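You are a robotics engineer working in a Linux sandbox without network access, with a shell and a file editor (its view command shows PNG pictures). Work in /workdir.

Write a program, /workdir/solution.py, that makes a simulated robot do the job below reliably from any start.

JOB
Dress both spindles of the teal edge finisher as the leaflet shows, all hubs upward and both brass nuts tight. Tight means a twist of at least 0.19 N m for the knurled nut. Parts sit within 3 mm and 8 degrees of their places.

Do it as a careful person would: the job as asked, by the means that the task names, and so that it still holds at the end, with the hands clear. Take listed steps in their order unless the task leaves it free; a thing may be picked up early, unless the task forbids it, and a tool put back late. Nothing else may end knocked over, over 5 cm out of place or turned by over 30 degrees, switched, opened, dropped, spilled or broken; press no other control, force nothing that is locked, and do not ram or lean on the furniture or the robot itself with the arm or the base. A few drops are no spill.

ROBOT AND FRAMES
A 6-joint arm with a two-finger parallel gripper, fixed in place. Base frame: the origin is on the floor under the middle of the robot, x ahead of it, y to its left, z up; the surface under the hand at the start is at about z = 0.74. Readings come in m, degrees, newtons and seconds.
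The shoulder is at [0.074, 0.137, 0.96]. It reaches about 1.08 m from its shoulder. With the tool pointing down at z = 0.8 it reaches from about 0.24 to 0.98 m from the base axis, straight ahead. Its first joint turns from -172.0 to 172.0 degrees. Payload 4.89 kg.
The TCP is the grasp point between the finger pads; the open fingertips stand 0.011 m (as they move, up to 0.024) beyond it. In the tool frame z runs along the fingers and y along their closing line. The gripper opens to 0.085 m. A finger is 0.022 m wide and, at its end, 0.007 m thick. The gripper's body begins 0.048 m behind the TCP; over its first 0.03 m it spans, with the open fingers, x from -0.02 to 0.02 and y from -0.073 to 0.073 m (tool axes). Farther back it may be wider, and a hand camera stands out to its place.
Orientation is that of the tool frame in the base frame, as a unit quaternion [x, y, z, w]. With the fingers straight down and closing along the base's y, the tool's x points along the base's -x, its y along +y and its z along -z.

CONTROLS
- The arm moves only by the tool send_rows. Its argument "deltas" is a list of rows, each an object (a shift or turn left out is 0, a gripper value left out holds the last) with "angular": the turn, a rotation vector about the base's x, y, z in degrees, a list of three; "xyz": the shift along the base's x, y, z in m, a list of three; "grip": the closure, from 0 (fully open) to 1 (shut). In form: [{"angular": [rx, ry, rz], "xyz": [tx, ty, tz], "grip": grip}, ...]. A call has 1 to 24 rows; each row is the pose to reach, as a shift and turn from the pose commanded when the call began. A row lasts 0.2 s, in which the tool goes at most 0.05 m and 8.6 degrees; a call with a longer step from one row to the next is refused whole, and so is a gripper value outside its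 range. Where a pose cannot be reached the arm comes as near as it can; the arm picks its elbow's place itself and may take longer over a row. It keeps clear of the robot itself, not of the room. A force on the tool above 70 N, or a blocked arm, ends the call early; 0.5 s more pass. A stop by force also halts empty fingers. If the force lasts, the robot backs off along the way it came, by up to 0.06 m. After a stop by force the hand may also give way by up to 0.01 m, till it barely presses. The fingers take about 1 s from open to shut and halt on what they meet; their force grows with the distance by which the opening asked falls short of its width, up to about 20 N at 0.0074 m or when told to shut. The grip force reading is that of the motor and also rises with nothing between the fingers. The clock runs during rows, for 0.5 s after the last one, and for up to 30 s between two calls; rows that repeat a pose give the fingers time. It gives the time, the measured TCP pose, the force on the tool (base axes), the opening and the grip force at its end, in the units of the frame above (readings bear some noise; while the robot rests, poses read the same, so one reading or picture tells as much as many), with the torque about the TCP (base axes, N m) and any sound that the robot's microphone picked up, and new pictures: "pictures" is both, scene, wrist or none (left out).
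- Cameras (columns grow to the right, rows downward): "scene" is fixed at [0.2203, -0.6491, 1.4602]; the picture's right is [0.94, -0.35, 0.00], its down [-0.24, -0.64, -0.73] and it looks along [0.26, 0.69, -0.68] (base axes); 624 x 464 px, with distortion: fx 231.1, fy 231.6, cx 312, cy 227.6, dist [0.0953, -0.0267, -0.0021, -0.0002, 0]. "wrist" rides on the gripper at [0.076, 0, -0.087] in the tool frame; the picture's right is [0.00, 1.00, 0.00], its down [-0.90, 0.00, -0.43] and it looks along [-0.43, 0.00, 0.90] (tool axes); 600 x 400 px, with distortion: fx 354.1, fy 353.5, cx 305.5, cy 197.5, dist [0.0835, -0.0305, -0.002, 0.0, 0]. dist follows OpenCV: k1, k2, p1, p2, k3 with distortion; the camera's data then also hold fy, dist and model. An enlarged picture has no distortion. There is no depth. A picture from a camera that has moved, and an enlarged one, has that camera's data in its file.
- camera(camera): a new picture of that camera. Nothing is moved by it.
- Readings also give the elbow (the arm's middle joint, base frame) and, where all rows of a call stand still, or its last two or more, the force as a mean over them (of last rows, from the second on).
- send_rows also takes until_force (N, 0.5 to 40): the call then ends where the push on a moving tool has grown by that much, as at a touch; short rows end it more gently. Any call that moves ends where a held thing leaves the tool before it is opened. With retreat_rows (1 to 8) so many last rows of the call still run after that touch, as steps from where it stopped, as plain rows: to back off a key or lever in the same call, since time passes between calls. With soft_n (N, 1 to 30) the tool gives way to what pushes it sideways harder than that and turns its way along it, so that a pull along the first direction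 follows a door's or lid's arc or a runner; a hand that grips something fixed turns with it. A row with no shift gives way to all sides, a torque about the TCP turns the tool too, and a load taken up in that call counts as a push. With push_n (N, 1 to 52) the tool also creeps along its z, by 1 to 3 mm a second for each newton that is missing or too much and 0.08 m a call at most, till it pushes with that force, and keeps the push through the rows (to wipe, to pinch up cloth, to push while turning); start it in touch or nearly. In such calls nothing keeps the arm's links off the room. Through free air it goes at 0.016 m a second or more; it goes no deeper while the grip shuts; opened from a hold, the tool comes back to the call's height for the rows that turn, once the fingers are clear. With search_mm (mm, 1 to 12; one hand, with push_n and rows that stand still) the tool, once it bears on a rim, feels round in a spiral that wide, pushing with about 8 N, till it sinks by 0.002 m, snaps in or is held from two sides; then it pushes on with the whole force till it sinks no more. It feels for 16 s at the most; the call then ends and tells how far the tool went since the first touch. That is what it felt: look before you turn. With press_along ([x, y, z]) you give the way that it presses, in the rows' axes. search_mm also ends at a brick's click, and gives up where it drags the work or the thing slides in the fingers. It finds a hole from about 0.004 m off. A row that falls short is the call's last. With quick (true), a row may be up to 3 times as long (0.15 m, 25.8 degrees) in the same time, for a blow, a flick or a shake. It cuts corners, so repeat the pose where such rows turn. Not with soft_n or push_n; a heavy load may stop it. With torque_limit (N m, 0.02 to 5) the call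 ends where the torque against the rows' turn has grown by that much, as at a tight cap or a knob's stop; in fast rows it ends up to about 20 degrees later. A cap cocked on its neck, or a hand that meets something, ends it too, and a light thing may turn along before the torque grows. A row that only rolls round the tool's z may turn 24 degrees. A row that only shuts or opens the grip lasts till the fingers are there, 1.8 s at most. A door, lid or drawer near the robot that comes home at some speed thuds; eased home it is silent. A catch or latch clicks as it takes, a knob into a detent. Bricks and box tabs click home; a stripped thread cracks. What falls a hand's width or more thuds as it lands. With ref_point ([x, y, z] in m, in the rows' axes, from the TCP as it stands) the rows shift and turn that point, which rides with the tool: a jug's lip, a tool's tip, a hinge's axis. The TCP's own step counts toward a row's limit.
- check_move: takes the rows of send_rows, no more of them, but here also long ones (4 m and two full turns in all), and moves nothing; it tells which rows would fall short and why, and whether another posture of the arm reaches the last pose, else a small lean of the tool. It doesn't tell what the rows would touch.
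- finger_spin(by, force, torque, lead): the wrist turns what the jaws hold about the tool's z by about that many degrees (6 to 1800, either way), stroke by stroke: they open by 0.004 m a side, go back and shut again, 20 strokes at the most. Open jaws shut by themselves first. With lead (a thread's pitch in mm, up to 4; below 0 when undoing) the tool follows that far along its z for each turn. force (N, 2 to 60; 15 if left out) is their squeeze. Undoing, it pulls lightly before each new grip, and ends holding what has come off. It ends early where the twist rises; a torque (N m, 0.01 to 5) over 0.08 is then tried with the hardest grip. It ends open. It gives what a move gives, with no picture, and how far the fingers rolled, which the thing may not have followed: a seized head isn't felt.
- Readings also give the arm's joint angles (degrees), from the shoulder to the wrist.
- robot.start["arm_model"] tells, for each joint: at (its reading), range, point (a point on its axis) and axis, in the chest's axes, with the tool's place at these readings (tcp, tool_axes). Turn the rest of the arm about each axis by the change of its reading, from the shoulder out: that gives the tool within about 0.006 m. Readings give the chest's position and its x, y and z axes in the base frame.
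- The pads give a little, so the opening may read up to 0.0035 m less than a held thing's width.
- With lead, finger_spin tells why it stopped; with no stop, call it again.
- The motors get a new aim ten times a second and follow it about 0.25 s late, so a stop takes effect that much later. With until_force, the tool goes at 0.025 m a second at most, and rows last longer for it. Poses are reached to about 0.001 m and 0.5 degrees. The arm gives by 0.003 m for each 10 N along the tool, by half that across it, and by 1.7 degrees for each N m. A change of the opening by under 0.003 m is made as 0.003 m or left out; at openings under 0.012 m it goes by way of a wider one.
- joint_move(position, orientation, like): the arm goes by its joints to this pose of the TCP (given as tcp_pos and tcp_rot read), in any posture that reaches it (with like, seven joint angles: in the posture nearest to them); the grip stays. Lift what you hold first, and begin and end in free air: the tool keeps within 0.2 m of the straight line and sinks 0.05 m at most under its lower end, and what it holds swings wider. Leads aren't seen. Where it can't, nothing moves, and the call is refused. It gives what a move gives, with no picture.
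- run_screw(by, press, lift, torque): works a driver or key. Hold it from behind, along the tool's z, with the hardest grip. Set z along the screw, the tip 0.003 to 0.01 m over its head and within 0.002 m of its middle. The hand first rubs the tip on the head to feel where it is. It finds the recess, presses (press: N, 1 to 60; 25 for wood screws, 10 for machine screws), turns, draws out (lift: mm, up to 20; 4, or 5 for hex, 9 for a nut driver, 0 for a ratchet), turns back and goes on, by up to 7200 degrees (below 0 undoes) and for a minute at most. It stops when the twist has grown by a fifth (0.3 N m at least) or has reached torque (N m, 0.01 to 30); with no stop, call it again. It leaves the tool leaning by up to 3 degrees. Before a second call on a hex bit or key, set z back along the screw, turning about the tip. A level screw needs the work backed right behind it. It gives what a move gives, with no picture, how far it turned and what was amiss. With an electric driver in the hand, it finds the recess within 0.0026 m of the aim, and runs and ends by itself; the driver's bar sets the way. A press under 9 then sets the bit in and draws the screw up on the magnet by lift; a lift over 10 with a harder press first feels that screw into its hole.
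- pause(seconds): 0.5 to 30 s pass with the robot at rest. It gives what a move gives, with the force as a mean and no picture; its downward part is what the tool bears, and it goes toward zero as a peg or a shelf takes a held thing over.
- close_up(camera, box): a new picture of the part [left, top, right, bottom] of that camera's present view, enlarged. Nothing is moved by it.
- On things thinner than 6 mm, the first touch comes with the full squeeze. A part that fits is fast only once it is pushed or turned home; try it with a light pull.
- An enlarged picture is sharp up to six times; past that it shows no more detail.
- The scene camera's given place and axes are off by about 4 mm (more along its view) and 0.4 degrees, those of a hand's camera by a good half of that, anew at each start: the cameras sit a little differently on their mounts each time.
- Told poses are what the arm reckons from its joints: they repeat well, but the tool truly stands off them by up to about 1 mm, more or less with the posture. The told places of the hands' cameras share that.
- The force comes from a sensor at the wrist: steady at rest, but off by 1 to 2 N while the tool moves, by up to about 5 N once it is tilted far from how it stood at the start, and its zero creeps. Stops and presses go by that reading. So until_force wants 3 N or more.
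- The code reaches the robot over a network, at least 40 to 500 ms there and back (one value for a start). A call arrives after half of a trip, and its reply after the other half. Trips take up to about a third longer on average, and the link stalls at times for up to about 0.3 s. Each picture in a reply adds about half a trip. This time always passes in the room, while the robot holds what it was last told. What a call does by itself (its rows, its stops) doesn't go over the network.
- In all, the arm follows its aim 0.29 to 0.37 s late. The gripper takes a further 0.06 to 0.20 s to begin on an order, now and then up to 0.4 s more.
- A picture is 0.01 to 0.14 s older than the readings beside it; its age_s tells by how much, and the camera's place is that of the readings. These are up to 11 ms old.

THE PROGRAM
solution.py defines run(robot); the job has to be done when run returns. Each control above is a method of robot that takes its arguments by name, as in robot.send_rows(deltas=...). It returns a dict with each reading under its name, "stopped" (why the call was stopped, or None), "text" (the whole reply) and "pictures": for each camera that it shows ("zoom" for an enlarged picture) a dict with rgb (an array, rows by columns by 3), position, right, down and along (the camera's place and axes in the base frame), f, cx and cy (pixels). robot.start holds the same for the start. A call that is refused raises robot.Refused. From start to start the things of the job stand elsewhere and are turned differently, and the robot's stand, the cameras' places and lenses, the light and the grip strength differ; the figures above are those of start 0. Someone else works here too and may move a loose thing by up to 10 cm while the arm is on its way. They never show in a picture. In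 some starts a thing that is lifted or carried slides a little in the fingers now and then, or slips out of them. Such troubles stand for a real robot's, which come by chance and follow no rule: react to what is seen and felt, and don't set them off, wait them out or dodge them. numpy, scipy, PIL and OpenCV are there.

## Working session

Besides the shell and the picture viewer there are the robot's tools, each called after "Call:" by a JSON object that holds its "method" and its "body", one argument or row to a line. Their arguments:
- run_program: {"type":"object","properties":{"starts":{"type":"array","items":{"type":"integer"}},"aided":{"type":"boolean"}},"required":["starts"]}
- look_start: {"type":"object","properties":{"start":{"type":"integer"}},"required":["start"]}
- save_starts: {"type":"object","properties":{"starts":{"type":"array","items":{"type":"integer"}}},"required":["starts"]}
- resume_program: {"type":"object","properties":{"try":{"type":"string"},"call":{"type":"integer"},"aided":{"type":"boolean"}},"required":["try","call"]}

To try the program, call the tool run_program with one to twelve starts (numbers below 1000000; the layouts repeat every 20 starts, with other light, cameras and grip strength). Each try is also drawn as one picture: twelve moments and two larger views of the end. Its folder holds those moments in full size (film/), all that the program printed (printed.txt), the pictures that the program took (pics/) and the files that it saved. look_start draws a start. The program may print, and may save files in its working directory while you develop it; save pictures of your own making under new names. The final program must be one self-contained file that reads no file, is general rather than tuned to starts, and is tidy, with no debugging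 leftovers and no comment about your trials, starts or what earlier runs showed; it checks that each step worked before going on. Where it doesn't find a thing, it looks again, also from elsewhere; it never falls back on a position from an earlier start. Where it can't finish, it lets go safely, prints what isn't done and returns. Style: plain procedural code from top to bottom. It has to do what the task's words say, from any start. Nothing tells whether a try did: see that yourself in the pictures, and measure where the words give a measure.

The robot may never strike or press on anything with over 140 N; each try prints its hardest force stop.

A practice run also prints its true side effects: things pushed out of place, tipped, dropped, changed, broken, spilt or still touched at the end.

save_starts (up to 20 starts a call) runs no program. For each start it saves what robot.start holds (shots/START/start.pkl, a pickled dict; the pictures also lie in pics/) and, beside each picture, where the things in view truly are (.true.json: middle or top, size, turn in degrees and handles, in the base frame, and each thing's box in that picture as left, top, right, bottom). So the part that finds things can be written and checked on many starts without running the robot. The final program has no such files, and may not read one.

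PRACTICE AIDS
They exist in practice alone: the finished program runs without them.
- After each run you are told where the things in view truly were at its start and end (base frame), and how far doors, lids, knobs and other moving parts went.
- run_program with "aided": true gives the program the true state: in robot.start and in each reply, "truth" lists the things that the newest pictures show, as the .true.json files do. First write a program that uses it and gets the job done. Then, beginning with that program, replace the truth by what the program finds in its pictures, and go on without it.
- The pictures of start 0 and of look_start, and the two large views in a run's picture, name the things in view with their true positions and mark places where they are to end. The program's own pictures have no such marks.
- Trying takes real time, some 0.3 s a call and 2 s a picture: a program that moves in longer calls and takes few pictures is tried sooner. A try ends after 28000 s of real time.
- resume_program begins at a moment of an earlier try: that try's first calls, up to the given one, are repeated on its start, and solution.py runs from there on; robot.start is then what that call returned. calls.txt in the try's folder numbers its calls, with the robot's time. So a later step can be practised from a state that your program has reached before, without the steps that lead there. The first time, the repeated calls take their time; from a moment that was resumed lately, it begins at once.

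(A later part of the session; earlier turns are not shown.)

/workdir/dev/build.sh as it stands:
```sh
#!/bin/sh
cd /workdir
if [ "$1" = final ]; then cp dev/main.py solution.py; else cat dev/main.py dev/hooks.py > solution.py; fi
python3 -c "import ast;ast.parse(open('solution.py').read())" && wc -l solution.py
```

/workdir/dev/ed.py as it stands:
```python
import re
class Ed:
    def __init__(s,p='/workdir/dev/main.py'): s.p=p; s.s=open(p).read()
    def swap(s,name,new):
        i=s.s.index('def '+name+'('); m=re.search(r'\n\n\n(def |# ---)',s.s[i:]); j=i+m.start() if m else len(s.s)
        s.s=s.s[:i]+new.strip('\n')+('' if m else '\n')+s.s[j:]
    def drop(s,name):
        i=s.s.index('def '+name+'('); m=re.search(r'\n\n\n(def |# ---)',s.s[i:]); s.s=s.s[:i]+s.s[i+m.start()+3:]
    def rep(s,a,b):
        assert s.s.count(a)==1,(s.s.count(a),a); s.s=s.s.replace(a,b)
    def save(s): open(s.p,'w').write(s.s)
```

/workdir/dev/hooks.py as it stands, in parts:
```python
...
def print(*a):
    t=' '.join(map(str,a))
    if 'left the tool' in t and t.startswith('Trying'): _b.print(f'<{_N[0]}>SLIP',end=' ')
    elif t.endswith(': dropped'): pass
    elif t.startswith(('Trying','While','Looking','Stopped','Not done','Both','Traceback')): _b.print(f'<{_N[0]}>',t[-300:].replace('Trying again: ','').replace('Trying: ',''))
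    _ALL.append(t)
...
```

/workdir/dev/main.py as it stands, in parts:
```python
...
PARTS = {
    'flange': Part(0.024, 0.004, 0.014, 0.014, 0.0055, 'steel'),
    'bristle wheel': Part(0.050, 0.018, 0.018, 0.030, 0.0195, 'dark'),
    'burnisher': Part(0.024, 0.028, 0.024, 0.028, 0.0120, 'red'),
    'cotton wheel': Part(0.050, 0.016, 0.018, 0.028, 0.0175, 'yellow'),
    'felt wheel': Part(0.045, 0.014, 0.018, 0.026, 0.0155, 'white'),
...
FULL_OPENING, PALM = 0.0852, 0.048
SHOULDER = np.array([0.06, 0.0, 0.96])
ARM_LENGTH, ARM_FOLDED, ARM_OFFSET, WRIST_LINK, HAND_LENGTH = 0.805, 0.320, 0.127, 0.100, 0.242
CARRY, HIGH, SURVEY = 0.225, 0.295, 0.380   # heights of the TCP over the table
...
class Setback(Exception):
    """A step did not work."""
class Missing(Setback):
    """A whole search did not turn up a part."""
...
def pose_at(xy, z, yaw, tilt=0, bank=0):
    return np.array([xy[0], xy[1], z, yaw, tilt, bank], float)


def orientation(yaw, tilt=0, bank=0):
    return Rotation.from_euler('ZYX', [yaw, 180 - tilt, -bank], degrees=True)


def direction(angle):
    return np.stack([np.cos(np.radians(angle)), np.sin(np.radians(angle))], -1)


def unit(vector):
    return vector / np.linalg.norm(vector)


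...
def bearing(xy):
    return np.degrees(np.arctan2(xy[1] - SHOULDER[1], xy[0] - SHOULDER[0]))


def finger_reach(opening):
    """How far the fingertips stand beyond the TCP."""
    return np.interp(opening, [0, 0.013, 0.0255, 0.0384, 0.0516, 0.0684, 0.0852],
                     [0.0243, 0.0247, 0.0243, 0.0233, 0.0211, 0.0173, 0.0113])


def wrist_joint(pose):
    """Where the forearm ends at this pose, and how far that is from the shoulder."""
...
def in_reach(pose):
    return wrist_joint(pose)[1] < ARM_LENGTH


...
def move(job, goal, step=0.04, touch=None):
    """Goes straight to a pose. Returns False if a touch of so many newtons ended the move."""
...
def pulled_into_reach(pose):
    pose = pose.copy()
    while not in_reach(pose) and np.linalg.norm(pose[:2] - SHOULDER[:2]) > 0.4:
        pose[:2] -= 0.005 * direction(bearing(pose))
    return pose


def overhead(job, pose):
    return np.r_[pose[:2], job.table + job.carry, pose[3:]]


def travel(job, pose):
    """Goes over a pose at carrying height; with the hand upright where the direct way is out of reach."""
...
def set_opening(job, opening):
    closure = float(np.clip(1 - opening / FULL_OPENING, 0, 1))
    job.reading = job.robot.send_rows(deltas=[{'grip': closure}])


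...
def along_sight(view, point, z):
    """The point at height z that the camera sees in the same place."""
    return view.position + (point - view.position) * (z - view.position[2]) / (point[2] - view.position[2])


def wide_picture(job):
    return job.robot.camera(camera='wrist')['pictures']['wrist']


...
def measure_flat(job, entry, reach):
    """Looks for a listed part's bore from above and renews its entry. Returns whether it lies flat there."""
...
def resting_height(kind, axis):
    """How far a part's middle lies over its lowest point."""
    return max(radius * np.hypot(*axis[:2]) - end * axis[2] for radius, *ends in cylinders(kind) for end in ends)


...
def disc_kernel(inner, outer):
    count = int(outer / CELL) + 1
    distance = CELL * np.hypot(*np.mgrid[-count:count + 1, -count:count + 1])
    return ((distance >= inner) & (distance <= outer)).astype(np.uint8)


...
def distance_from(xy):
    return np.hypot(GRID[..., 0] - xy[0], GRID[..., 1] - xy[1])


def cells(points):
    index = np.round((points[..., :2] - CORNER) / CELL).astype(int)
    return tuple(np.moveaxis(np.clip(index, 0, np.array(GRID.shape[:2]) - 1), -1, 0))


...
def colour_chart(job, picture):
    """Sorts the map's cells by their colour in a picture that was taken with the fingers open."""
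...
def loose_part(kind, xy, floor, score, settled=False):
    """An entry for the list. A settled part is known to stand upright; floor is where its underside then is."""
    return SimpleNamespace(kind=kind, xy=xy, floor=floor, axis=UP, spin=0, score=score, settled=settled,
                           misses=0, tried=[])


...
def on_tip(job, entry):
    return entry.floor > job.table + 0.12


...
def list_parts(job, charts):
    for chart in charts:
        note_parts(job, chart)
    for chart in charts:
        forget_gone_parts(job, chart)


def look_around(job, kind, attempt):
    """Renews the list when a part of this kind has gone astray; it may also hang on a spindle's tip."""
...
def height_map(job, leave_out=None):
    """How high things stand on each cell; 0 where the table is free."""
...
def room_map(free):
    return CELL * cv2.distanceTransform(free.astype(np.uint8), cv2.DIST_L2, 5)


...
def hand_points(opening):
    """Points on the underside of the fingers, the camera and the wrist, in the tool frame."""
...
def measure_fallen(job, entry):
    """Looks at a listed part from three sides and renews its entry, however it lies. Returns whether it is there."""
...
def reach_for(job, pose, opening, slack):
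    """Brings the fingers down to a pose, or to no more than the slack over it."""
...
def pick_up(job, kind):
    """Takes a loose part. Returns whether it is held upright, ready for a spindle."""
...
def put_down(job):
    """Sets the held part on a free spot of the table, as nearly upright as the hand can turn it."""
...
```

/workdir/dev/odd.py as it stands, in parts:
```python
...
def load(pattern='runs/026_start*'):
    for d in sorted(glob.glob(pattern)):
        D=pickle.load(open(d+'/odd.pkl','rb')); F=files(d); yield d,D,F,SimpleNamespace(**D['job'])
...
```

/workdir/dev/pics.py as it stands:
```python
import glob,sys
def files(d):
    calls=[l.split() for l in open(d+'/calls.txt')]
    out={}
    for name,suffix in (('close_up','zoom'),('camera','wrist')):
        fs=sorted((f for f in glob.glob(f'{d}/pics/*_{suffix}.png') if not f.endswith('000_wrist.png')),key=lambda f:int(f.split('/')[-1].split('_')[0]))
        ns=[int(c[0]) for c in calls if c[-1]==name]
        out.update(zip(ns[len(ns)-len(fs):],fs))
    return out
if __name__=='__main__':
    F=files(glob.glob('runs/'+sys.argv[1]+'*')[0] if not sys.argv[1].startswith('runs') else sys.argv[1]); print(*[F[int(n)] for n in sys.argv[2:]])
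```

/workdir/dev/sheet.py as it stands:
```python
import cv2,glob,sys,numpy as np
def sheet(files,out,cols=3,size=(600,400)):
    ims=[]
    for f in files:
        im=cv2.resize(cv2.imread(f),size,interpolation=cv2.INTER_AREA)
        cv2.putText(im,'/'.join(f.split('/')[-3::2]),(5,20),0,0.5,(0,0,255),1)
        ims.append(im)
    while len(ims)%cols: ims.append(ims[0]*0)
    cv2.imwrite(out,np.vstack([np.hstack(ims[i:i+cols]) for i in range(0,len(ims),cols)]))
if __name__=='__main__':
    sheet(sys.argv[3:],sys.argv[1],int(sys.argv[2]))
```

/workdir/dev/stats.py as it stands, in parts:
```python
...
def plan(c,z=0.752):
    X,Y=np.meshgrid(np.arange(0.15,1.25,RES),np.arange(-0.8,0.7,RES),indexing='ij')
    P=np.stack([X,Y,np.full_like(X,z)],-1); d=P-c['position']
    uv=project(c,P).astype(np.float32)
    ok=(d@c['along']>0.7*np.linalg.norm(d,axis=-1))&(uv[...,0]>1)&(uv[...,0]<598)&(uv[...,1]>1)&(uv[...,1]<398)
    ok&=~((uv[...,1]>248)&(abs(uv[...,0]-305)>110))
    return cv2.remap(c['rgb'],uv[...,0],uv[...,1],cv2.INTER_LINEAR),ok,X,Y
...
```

View /workdir/runs/036_start2939/film.png

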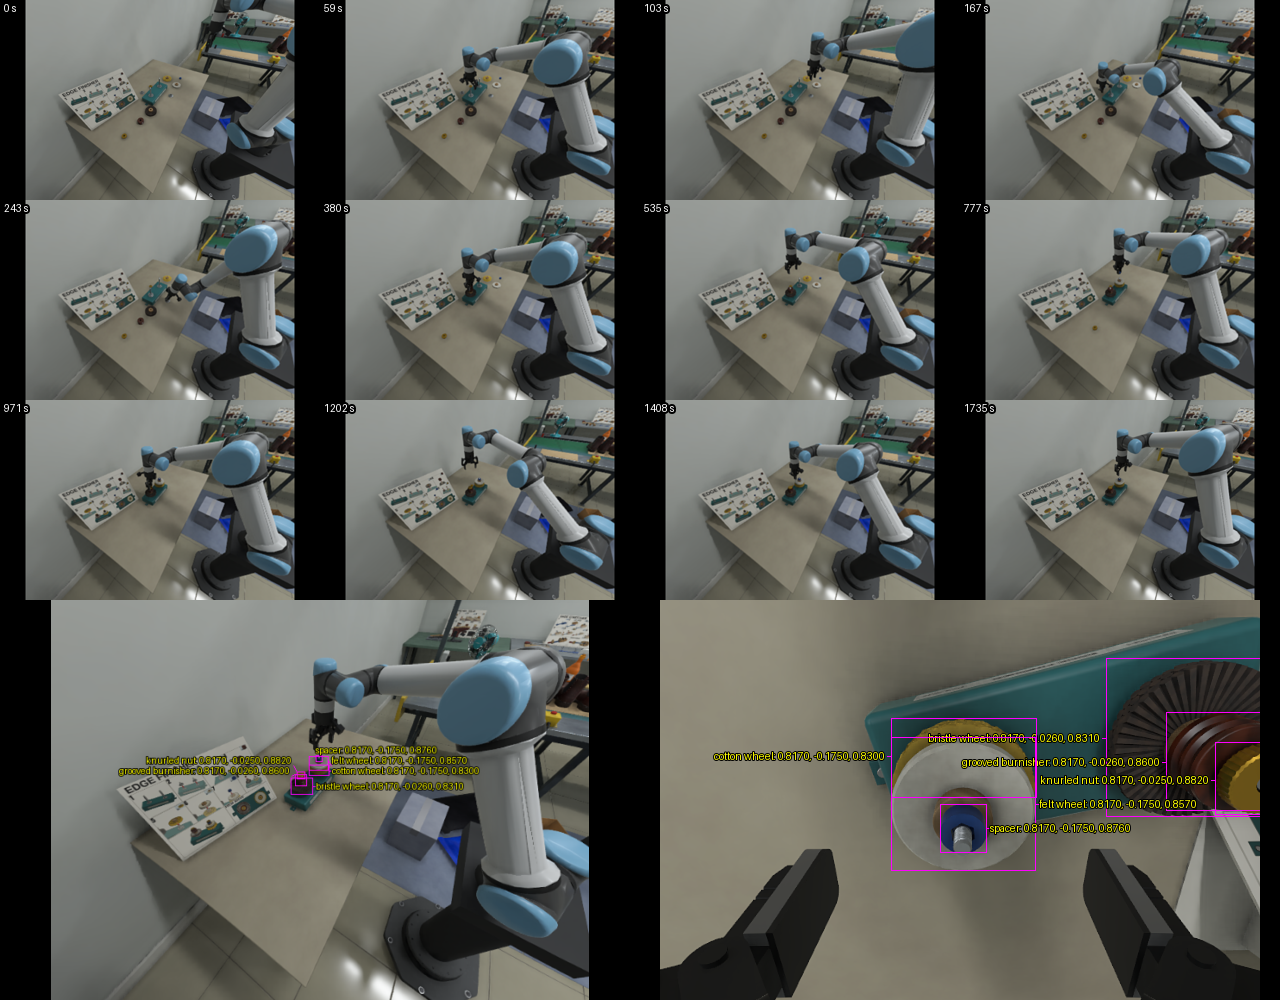

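```bash
cd /workdir && cp solution.py dev/main_v5.py && dev/build.sh
```

```text
1214 solution.py
```

Call:
{"method": "run_program", "body": {
  "starts": [2939],
  "aided": true
}}

```text
start 2939: the program ran to its end; ended at 1019 s after 308 calls; force stops 0; side effects: none; picture: runs/037_start2939/film.png
truly, at the start (base frame, m): steel flange middle [0.945, -0.049, 0.747], turned 116.0 degrees; bristle wheel middle [0.737, 0.096, 0.755], turned -112.0 degrees; grooved burnisher middle [0.748, 0.218, 0.754], turned 43.0 degrees; steel flange middle [0.678, -0.16, 0.747], turned 53.0 degrees; cotton wheel middle [0.837, -0.379, 0.754], turned 98.0 degrees; felt wheel middle [0.695, -0.328, 0.753], turned -145.0 degrees; spacer middle [0.71, -0.464, 0.746], turned 121.0 degrees; knurled nut middle [0.774, 0.365, 0.748], turned -145.0 degrees; knurled nut middle [0.921, -0.165, 0.748], turned 125.0 degrees
truly, at the end (base frame, m): bristle wheel middle [0.817, -0.025, 0.831], turned -150.0 degrees; grooved burnisher middle [0.817, -0.025, 0.86], turned 30.0 degrees; cotton wheel middle [0.817, -0.175, 0.83], turned 90.0 degrees; felt wheel middle [0.817, -0.176, 0.857], turned -150.0 degrees; spacer middle [0.817, -0.176, 0.876], turned 150.0 degrees; knurled nut middle [0.817, -0.175, 0.891], turned -177.0 degrees; knurled nut middle [0.817, -0.025, 0.882], turned -51.0 degrees
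<90> the flange is not between the fingers
<308> Both spindles are dressed and both nuts are tight.
```

```bash
cd /workdir && python3 - <<'E'
import sys,json; sys.path.insert(0,'dev')
from pics import files
F=files('runs/036_start2939')
for n in sorted(F):
    if 150<n<470:
        c=json.load(open(F[n].replace('.png','.json'))); p=c['position']
        if p[0]>0.78: print(n,F[n][-8:-4],[round(x,2) for x in p],end=' | ')
E
grep -n finger_spin runs/036_start2939/calls.txt | head -3
```

```text
176 rist [0.8, -0.14, 1.05] | 178 zoom [0.94, -0.03, 1.05] | 182 zoom [0.89, -0.29, 1.05] | 185 rist [0.8, -0.14, 1.05] | 187 zoom [0.86, -0.02, 1.05] | 191 zoom [0.97, -0.25, 1.05] | 194 rist [0.8, -0.14, 1.05] | 196 zoom [1.0, -0.1, 1.05] | 200 zoom [0.81, -0.27, 1.05] | 203 rist [0.8, -0.14, 1.05] | 205 zoom [0.94, -0.03, 1.05] | 209 zoom [0.89, -0.29, 1.05] | 212 rist [0.8, -0.14, 1.05] | 214 zoom [0.86, -0.02, 1.05] | 218 zoom [0.97, -0.25, 1.05] | 221 rist [0.8, -0.14, 1.05] | 223 zoom [1.0, -0.1, 1.05] | 227 zoom [0.81, -0.27, 1.05] | 230 rist [0.8, -0.14, 1.05] | 232 zoom [0.94, -0.03, 1.05] | 236 zoom [0.89, -0.29, 1.05] | 239 rist [0.8, -0.14, 1.05] | 241 zoom [0.86, -0.02, 1.05] | 245 zoom [0.97, -0.25, 1.05] | 357 rist [0.84, -0.15, 1.05] | 358 zoom [0.84, -0.15, 1.05] | 372 rist [0.83, -0.21, 1.05] | 374 zoom [0.96, -0.12, 1.05] | 376 zoom [0.78, -0.2, 1.05] | 378 zoom [0.89, -0.36, 1.05] | 392 rist [0.83, -0.2, 1.05] | 394 zoom [0.96, -0.1, 1.05] | 396 zoom [0.79, -0.19, 1.05] | 398 zoom [0.9, -0.34, 1.05] | 414 rist [0.84, -0.17, 1.05] | 416 zoom [0.97, -0.06, 1.05] | 418 zoom [0.78, -0.15, 1.05] | 420 zoom [0.91, -0.31, 1.05] | 436 rist [0.82, -0.16, 1.05] | 438 zoom [0.96, -0.06, 1.05] | 442 zoom [0.91, -0.31, 1.05] | 454 rist [0.82, -0.16, 1.05] | 456 zoom [0.96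, -0.06, 1.05] | 460 zoom [0.91, -0.31, 1.05] | 348:348 904.0 s finger_spin
349:349 970.9 s finger_spin
350:350 1008.4 s finger_spin
```

```bash
cd /workdir && python3 dev/sheet.py dev/a.png 4 $(python3 dev/pics.py runs/036_start2939 176 178 357 374 394 416 438 460) && python3 - <<'E'
import cv2; im=cv2.imread('/workdir/dev/a.png'); cv2.imwrite('/workdir/dev/a.png',cv2.resize(im,None,fx=0.7,fy=0.7,interpolation=cv2.INTER_AREA))
E
```

```text
(no output)
```

View /workdir/dev/a.png

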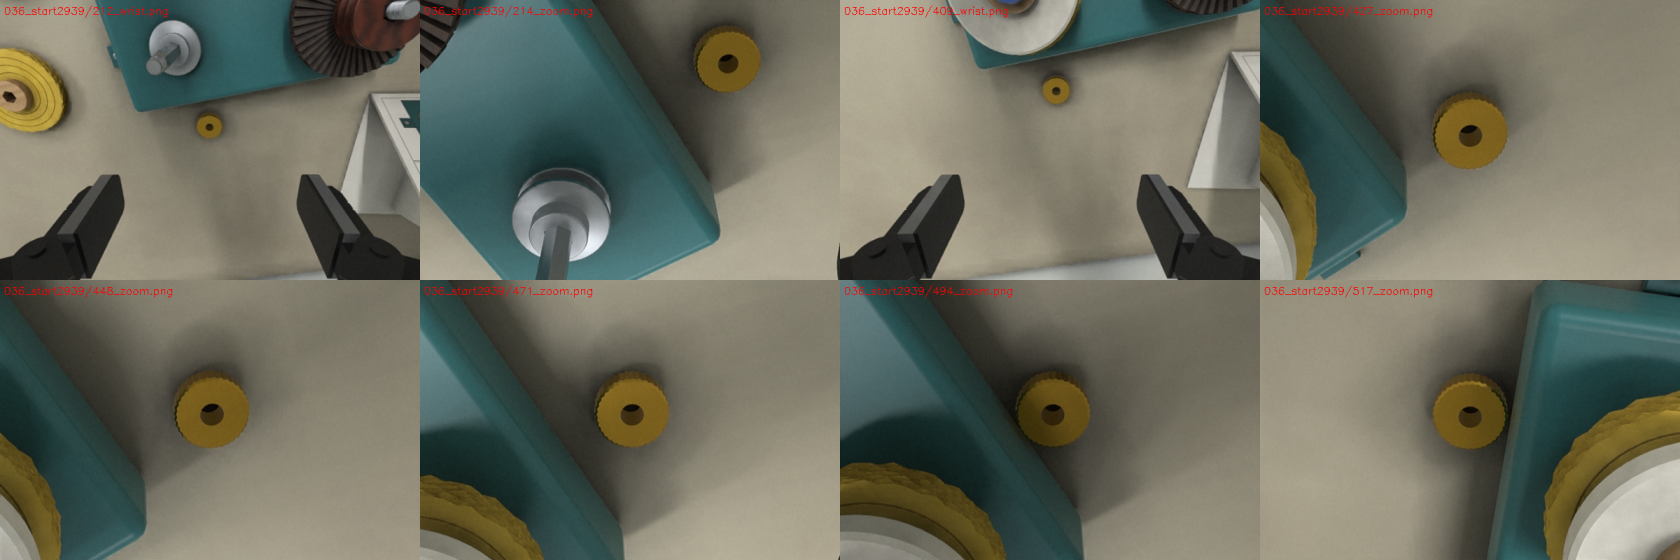

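```bash
cd /workdir && python3 - <<'E'
import sys; sys.path.insert(0,'dev')
from ed import Ed
e=Ed()
e.rep('''def middle_of(entry):''','''def trust(entry):
    """How well an entry's colour and shape fitted, less the close looks that did not find it."""
    return entry.score - 0.25 * entry.misses


def middle_of(entry):''')
e.rep("if entry.score > 0.6 and change[cells(entry.xy)] > 0.5:","if trust(entry) > 0.6 and change[cells(entry.xy)] > 0.5:")
e.rep("if entry.score > 0.55 and (leave_out","if trust(entry) > 0.55 and (leave_out")
e.rep("other.kind != entry.kind and other.score > 0.7]","other.kind != entry.kind and trust(other) > 0.7]")
e.rep("for entry in job.loose if entry.score > 0.7)]","for entry in job.loose if trust(entry) > 0.7)]")
e.swap('forget_gone_parts','''
def forget_gone_parts(job, chart):
    """Drops the entries whose place a chart shows bare."""
    for entry in list(job.loose):
        part, bare = PARTS[entry.kind], chart.masks['table'] | chart.masks['teal'] & (entry.floor > job.table + 0.02)
        place = along_sight(chart.view, np.r_[entry.xy, entry.floor + 0.7 * part.disc], chart.level)
        if bare[distance_from(place) < part.radius].mean() > 0.8:
            job.loose = [other for other in job.loose if other is not entry]
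''')
e.swap('least_crowded','''
def surroundings(job, opening, leave_out=None):
    """The hand's shape, and the height map widened by some margins, each with the cost of entering it."""
    heights = height_map(job, leave_out)
    margins = [(cv2.dilate(heights, disc_kernel(0, margin)), penalty) for margin, penalty
               in ((0.002, 3000), (0.005, 300), (0.008, 60), (0.012, 15), (0.02, 10))]
    forearm = np.array([[*radius * way, -0.065] for radius in (0.025, 0.06) for way in direction(range(0, 360, 30))])
    return hand_points(opening), forearm, margins


def pose_cost(job, around, pose):
    """What a pose costs by nearness to other things and to the robot's base; infinite if it is out of reach."""
    hand, forearm, margins = around
    joint, stretch = wrist_joint(pose)
    if stretch > ARM_LENGTH or joint[2] < job.table + 0.09 or not in_reach(overhead(job, pose)):
        return np.inf
    points = np.vstack([pose[:3] + orientation(*pose[3:]).apply(hand), joint + forearm])
    under = cells(points)
    folded = 40 * np.hypot(*pose[4:]) * max(ARM_FOLDED - np.linalg.norm(joint[:2] - SHOULDER[:2]), 0)
    return folded + sum(penalty for layer, penalty in margins if (layer[under] > points[:, 2]).any())


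def least_crowded(job, options, opening, leave_out=None):
    """Of (cost, pose, ...) options, the cheapest once the pose's own cost is added."""
    around = surroundings(job, opening, leave_out)
    return min(((cost + pose_cost(job, around, pose), pose, *more) for cost, pose, *more in options),
               key=lambda plan: plan[0])
''')
e.swap('find_part','''
def look_at(job, entry):
    """Looks closely at a listed part and renews its entry. Returns whether it is there."""
    entry.misses += 1
    job.carry = HIGH if on_tip(job, entry) else CARRY
    travel(job, pulled_into_reach(pose_at(entry.xy, job.table + job.carry, bearing(entry.xy))))
    set_opening(job, FULL_OPENING)
    list_parts(job, [colour_chart(job, wide_picture(job))])
    found = any(entry is other for other in job.loose) and (
        entry.settled and measure_flat(job, entry, 0.009) or measure_fallen(job, entry))
    entry.misses -= found
    return found


def find_part(job, kind):
    """Returns the entry of a loose part of this kind, freshly measured."""
    sweeps = 0
    for _ in range(16):
        entry = max((entry for entry in job.loose if entry.kind == kind), key=trust, default=None)
        if entry and trust(entry) > 0.2:
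            if look_at(job, entry):
                return entry
        elif sweeps < 3:
            look_around(job, kind, sweeps)
            sweeps += 1
    raise Missing(f'no {kind} is to be seen')
''')
e.rep('''                    repeats = sum(np.linalg.norm(tried[3:] - grasp.pose[3:]) < 20 for tried in entry.tried)
                    options.append((cost + 0.1 * abs(turn) + 100 * across + 400 * repeats, grasp.pose, grasp))
    best = options and least_crowded(job, options, options[0][2].opening, leave_out=entry.xy)
    return (best[0], best[2]) if best else (np.inf, None)
''','''                    cost += 0.1 * abs(turn) + 100 * across + repeat_cost(entry, grasp.pose)
                    options.append((cost, grasp.pose, grasp))
    if not options:
        return np.inf, None
    cost, _, grasp = least_crowded(job, options, options[0][2].opening, leave_out=entry.xy)
    return cost, grasp
''')
e.rep('''def plan_grasp(job, entry):''','''def turns_for(slant, step):
    """The turns away from its bearing that the wrist allows a hand that slants so far."""
    return [turn for turn in range(-175, 156, step) if -175 + 0.6 * abs(slant) <= turn <= 155 - 0.6 * abs(slant)]


def repeat_cost(entry, pose):
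    return 400 * sum(np.linalg.norm(tried[3:] - pose[3:]) < 20 for tried in entry.tried)


def plan_grasp(job, entry):''')
e.rep("        for turn in range(-175, 156, 5):\n","        for turn in turns_for(slant, 5):\n")
e.rep("if across < 0.15 and -175 + 0.6 * abs(slant) <= turn <= 155 - 0.6 * abs(slant):","if across < 0.15:")
e.swap('push_clear','''
def plan_push(job, entry):
    """The best push of a part towards more room: its cost, the pose where it begins and the hand's shift."""
    part, middle, plans = PARTS[entry.kind], middle_of(entry), []
    level = middle[2] - min(resting_height(entry.kind, entry.axis) - 0.002, 0.012)
    room, around = room_map(height_map(job, entry.xy) < level), surroundings(job, 0, entry.xy)
    finisher = (job.spindles['left'] + job.spindles['right']) / 2
    corners = [(x, y, finger_reach(0)) for x in (-0.011, 0.011) for y in (-0.007, 0.007)]
    for way in direction(job.facing + np.arange(0, 360, 15)):
        goal = entry.xy + PUSH * way
        cramped = (2000 * max(0.1 - room[cells(goal)], 0) - 1000 * np.linalg.norm(goal - finisher)
                   + 2000 * (room[cells(goal)] < min(part.radius, room[cells(entry.xy)]) - 0.002))
        for tilt, bank in product((0, 10, 25), (-30, 0, 30)):
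            for turn in turns_for(tilt, 10):
                angles = bearing(entry.xy) + turn, tilt, bank
                tips = orientation(*angles).apply(corners)
                gap = 0.015 + 1.6 * max(-tips.mean(0)[:2] @ way, 0)
                start = np.r_[entry.xy - (part.radius + gap) * way - tips.mean(0)[:2], level - tips[:, 2].min(), angles]
                shift = np.r_[(PUSH + gap - 0.01) * way, 0, 0, 0, 0]
                cost = cramped + 0.1 * abs(turn) + tilt + abs(bank) + repeat_cost(entry, start)
                plans.append((cost + max(pose_cost(job, around, start + share * shift) for share in (0, 0.5, 1)),
                              start, shift))
    return min(plans, key=lambda plan: plan[0])


def push_clear(job, entry):
    """Pushes a part a little way with the shut fingers."""
    cost, start, shift = plan_push(job, entry)
    if cost == np.inf:
        entry.misses += 1
        return
    entry.tried.append(start)
    reach_for(job, start, 0, 0.008)
    move(job, job.pose + shift, step=0.005, touch=8)
    entry.xy, entry.tried = entry.xy + job.pose[:2] - start[:2], []
''')
e.rep("from itertools import combinations","from itertools import combinations, product")
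e.rep('''UP = np.array([0.0, 0.0, 1.0])''','''PUSH = 0.060                                # how far a part is pushed when it cannot be taken
UP = np.array([0.0, 0.0, 1.0])''')
e.rep('''def pick_up(job, kind):
    """Takes a loose part. Returns whether it is held upright, ready for a spindle."""
    entry = find_part(job, kind)
''','''def pick_up(job, entry):
    """Takes a freshly measured part. Returns whether it is held upright, ready for a spindle."""
''')
e.rep("f'the {kind} could not be taken where it lay'","f'the {entry.kind} could not be taken where it lay'")
e.rep("f'the {kind} is not between the fingers'","f'the {entry.kind} is not between the fingers'")
e.rep("        if pick_up(job, kind):","        if pick_up(job, find_part(job, kind)):")
e.rep('''    best = least_crowded(job, options, held.grasp.opening)
    if best is None:
        raise Setback(f'there is no room for the {held.kind}')
    _, pose, spot = best
''','''    cost, pose, spot = least_crowded(job, options, held.grasp.opening)
    if cost == np.inf:
        raise Setback(f'there is no room for the {held.kind}')
''')
e.rep("score=2.0, settled","score=1.0, settled")
e.swap('make_room','''
def gets_shut_in(job, entry, kind, side):
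    """Whether a part that is needed later would be hard to get at with this kind of part on that spindle."""
    later = SimpleNamespace(**{**vars(job), 'dressed': {**job.dressed, side: [*job.dressed[side], kind]}})
    return (any(entry.kind == wanted for wanted, _ in job.to_do[1:]) and trust(entry) > 0.6
            and np.linalg.norm(entry.xy - job.spindles[side]) < 0.2
            and plan_grasp(later, entry)[0] > max(plan_grasp(job, entry)[0] + 20, 200))


def make_room(job, kind, side):
    """Moves the loose parts aside that the next step would shut in."""
    for _ in range(8):
        entry = next((entry for entry in job.loose if gets_shut_in(job, entry, kind, side)), None)
        if entry is None:
            return
        if look_at(job, entry):
            pick_up(job, entry)
            put_down(job)
''')
e.save()
E
awk 'length>120' dev/main.py; ls runs/037_start2939/*.pkl
cat > dev/t20.py <<'E'
import sys,glob,pickle,time; sys.path.insert(0,'dev')
from main import *
from multiprocessing import Pool
f=sorted(glob.glob('runs/037_start2939/job_*.pkl'),key=lambda f:int(f.split('_')[-1][:-4]))[-1]
def work(c):
    cv2.setNumThreads(1)
    job=SimpleNamespace(**pickle.load(open(f,'rb'))); kind,dx,dy=c
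    e=loose_part(kind,job.spindles['right']+[dx,dy],job.table,0.9); job.loose=[e]; out=f'{kind} ({dx:.3f},{dy:.3f})'; t=time.time()
    for i in range(5):
        c=plan_grasp(job,e)[0]
        if c<1400: return out+f' grasp {c:.0f} [{time.time()-t:.0f}s]'
        c,s,sh=plan_push(job,e); around=surroundings(job,0,e.xy); pc=max(pose_cost(job,around,s+k*sh) for k in np.linspace(0,1,7))
        e.xy=e.xy+PUSH*unit(sh[:2]); d=e.xy-job.spindles['right']
        out+=f' >({d[0]:.3f},{d[1]:.3f}) t{s[3]-bearing(s):.0f}/{s[4]:.0f}/{s[5]:.0f} c{pc:.0f}'
    return out+' STUCK'
if __name__=='__main__':
    C=[('nut',dx,dy) for dx in (0.078,0.09,0.104,0.12) for dy in (-0.05,-0.02,0.01,0.04,0.075,0.15)]+[('nut',-0.078,0),('nut',-0.078,0.07),('nut',0.03,-0.082),('nut',0.03,0.232),('spacer',0.074,0.0)]
    for r in Pool(2).map(work,C,1): print(r)
E
python3 dev/t20.py
```

```text
runs/037_start2939/job.pkl
runs/037_start2939/job_126.pkl
runs/037_start2939/job_148.pkl
runs/037_start2939/job_170.pkl
runs/037_start2939/job_192.pkl
runs/037_start2939/job_235.pkl
runs/037_start2939/job_257.pkl
runs/037_start2939/job_282.pkl
runs/037_start2939/job_42.pkl
runs/037_start2939/job_64.pkl
nut (0.078,-0.050) >(0.130,-0.080) t-6/10/0 c3385 grasp 112 [4s]
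nut (0.078,-0.020) >(0.136,-0.036) t-5/10/0 c3385 grasp 124 [4s]
nut (0.078,0.010) >(0.136,-0.006) t-5/10/0 c3385 grasp 123 [5s]
nut (0.078,0.040) >(0.138,0.040) t-5/10/0 c3385 grasp 121 [5s]
nut (0.078,0.075) >(0.138,0.075) t-5/0/0 c3385 grasp 124 [5s]
nut (0.078,0.150) >(0.130,0.120) t-6/0/0 c3385 grasp 123 [5s]
nut (0.090,-0.050) >(0.148,-0.066) t-5/10/0 c3385 grasp 122 [4s]
nut (0.090,-0.020) >(0.148,-0.036) t-5/10/0 c3385 grasp 124 [4s]
nut (0.090,0.010) >(0.148,-0.006) t-5/10/0 c3385 grasp 123 [5s]
nut (0.090,0.040) >(0.090,-0.020) t-168/10/30 c85 >(0.148,-0.036) t-5/10/0 c3385 grasp 124 [9s]
nut (0.090,0.075) grasp 86 [0s]
nut (0.090,0.150) grasp 102 [0s]
nut (0.104,-0.050) grasp 210 [0s]
nut (0.104,-0.020) >(0.104,-0.080) t-178/0/30 c85 grasp 122 [4s]
nut (0.104,0.010) >(0.119,-0.048) t-168/0/30 c85 grasp 124 [4s]
nut (0.104,0.040) grasp 86 [0s]
nut (0.104,0.075) grasp 10 [0s]
nut (0.104,0.150) grasp 102 [0s]
nut (0.120,-0.050) grasp 123 [0s]
nut (0.120,-0.020) grasp 149 [0s]
nut (0.120,0.010) grasp 497 [0s]
nut (0.120,0.040) grasp 136 [0s]
nut (0.120,0.075) grasp 126 [0s]
nut (0.120,0.150) grasp 150 [0s]
nut (-0.078,0.000) grasp 226 [0s]
nut (-0.078,0.070) grasp 196 [0s]
nut (0.030,-0.082) >(0.060,-0.134) t-7/0/0 c3385 grasp 2 [5s]
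nut (0.030,0.232) >(-0.028,0.248) t-15/10/-30 c3385 grasp 92 [5s]
spacer (0.074,0.000) >(0.132,-0.016) t-5/10/0 c3385 grasp 124 [5s]
```

```bash
cd /workdir; ls; ls dev; wc -l dev/main.py dev/main_v5.py; cat dev/build.sh
```

```text
dev
pics
runs
shots
solution.py
start0
003_zoom.png
004_zoom.png
005_zoom.png
006_zoom.png
007_zoom.png
011_zoom.png
012_zoom.png
a.png
b.png
build.sh
cal.pkl
cal.py
det.py
ed.py
exp1.py
exp10.py
exp11.py
exp12.py
exp2.py
exp3.py
exp4.py
exp5.py
exp6.py
exp7.py
exp8.py
exp9.py
expbase.py
exph.py
geo.py
hooks.py
layouts.pkl
leaf.png
lib0.py
m_scene0.png
m_scene1.png
m_wrist0.png
m_wrist1.png
main.py
main_v1.py
main_v2.py
main_v3.py
main_v4.py
main_v5.py
margins.py
mont.py
o101.png
o107.png
odd.py
pics.py
resume.py
sheet.py
sp.png
spins.sh
stats.py
t1.py
t10.py
t11.py
t12.py
t13.py
t14.py
t15.py
t16.py
t17.py
t18.py
t19.py
t2.py
t20.py
t3.py
t4.py
t5.py
t6.py
t7.py
t8.py
t9.py
  1209 dev/main.py
  1158 dev/main_v5.py
  2367 total
#!/bin/sh
cd /workdir
if [ "$1" = final ]; then cp dev/main.py solution.py; else cat dev/main.py dev/hooks.py > solution.py; fi
python3 -c "import ast;ast.parse(open('solution.py').read())" && wc -l solution.py
```

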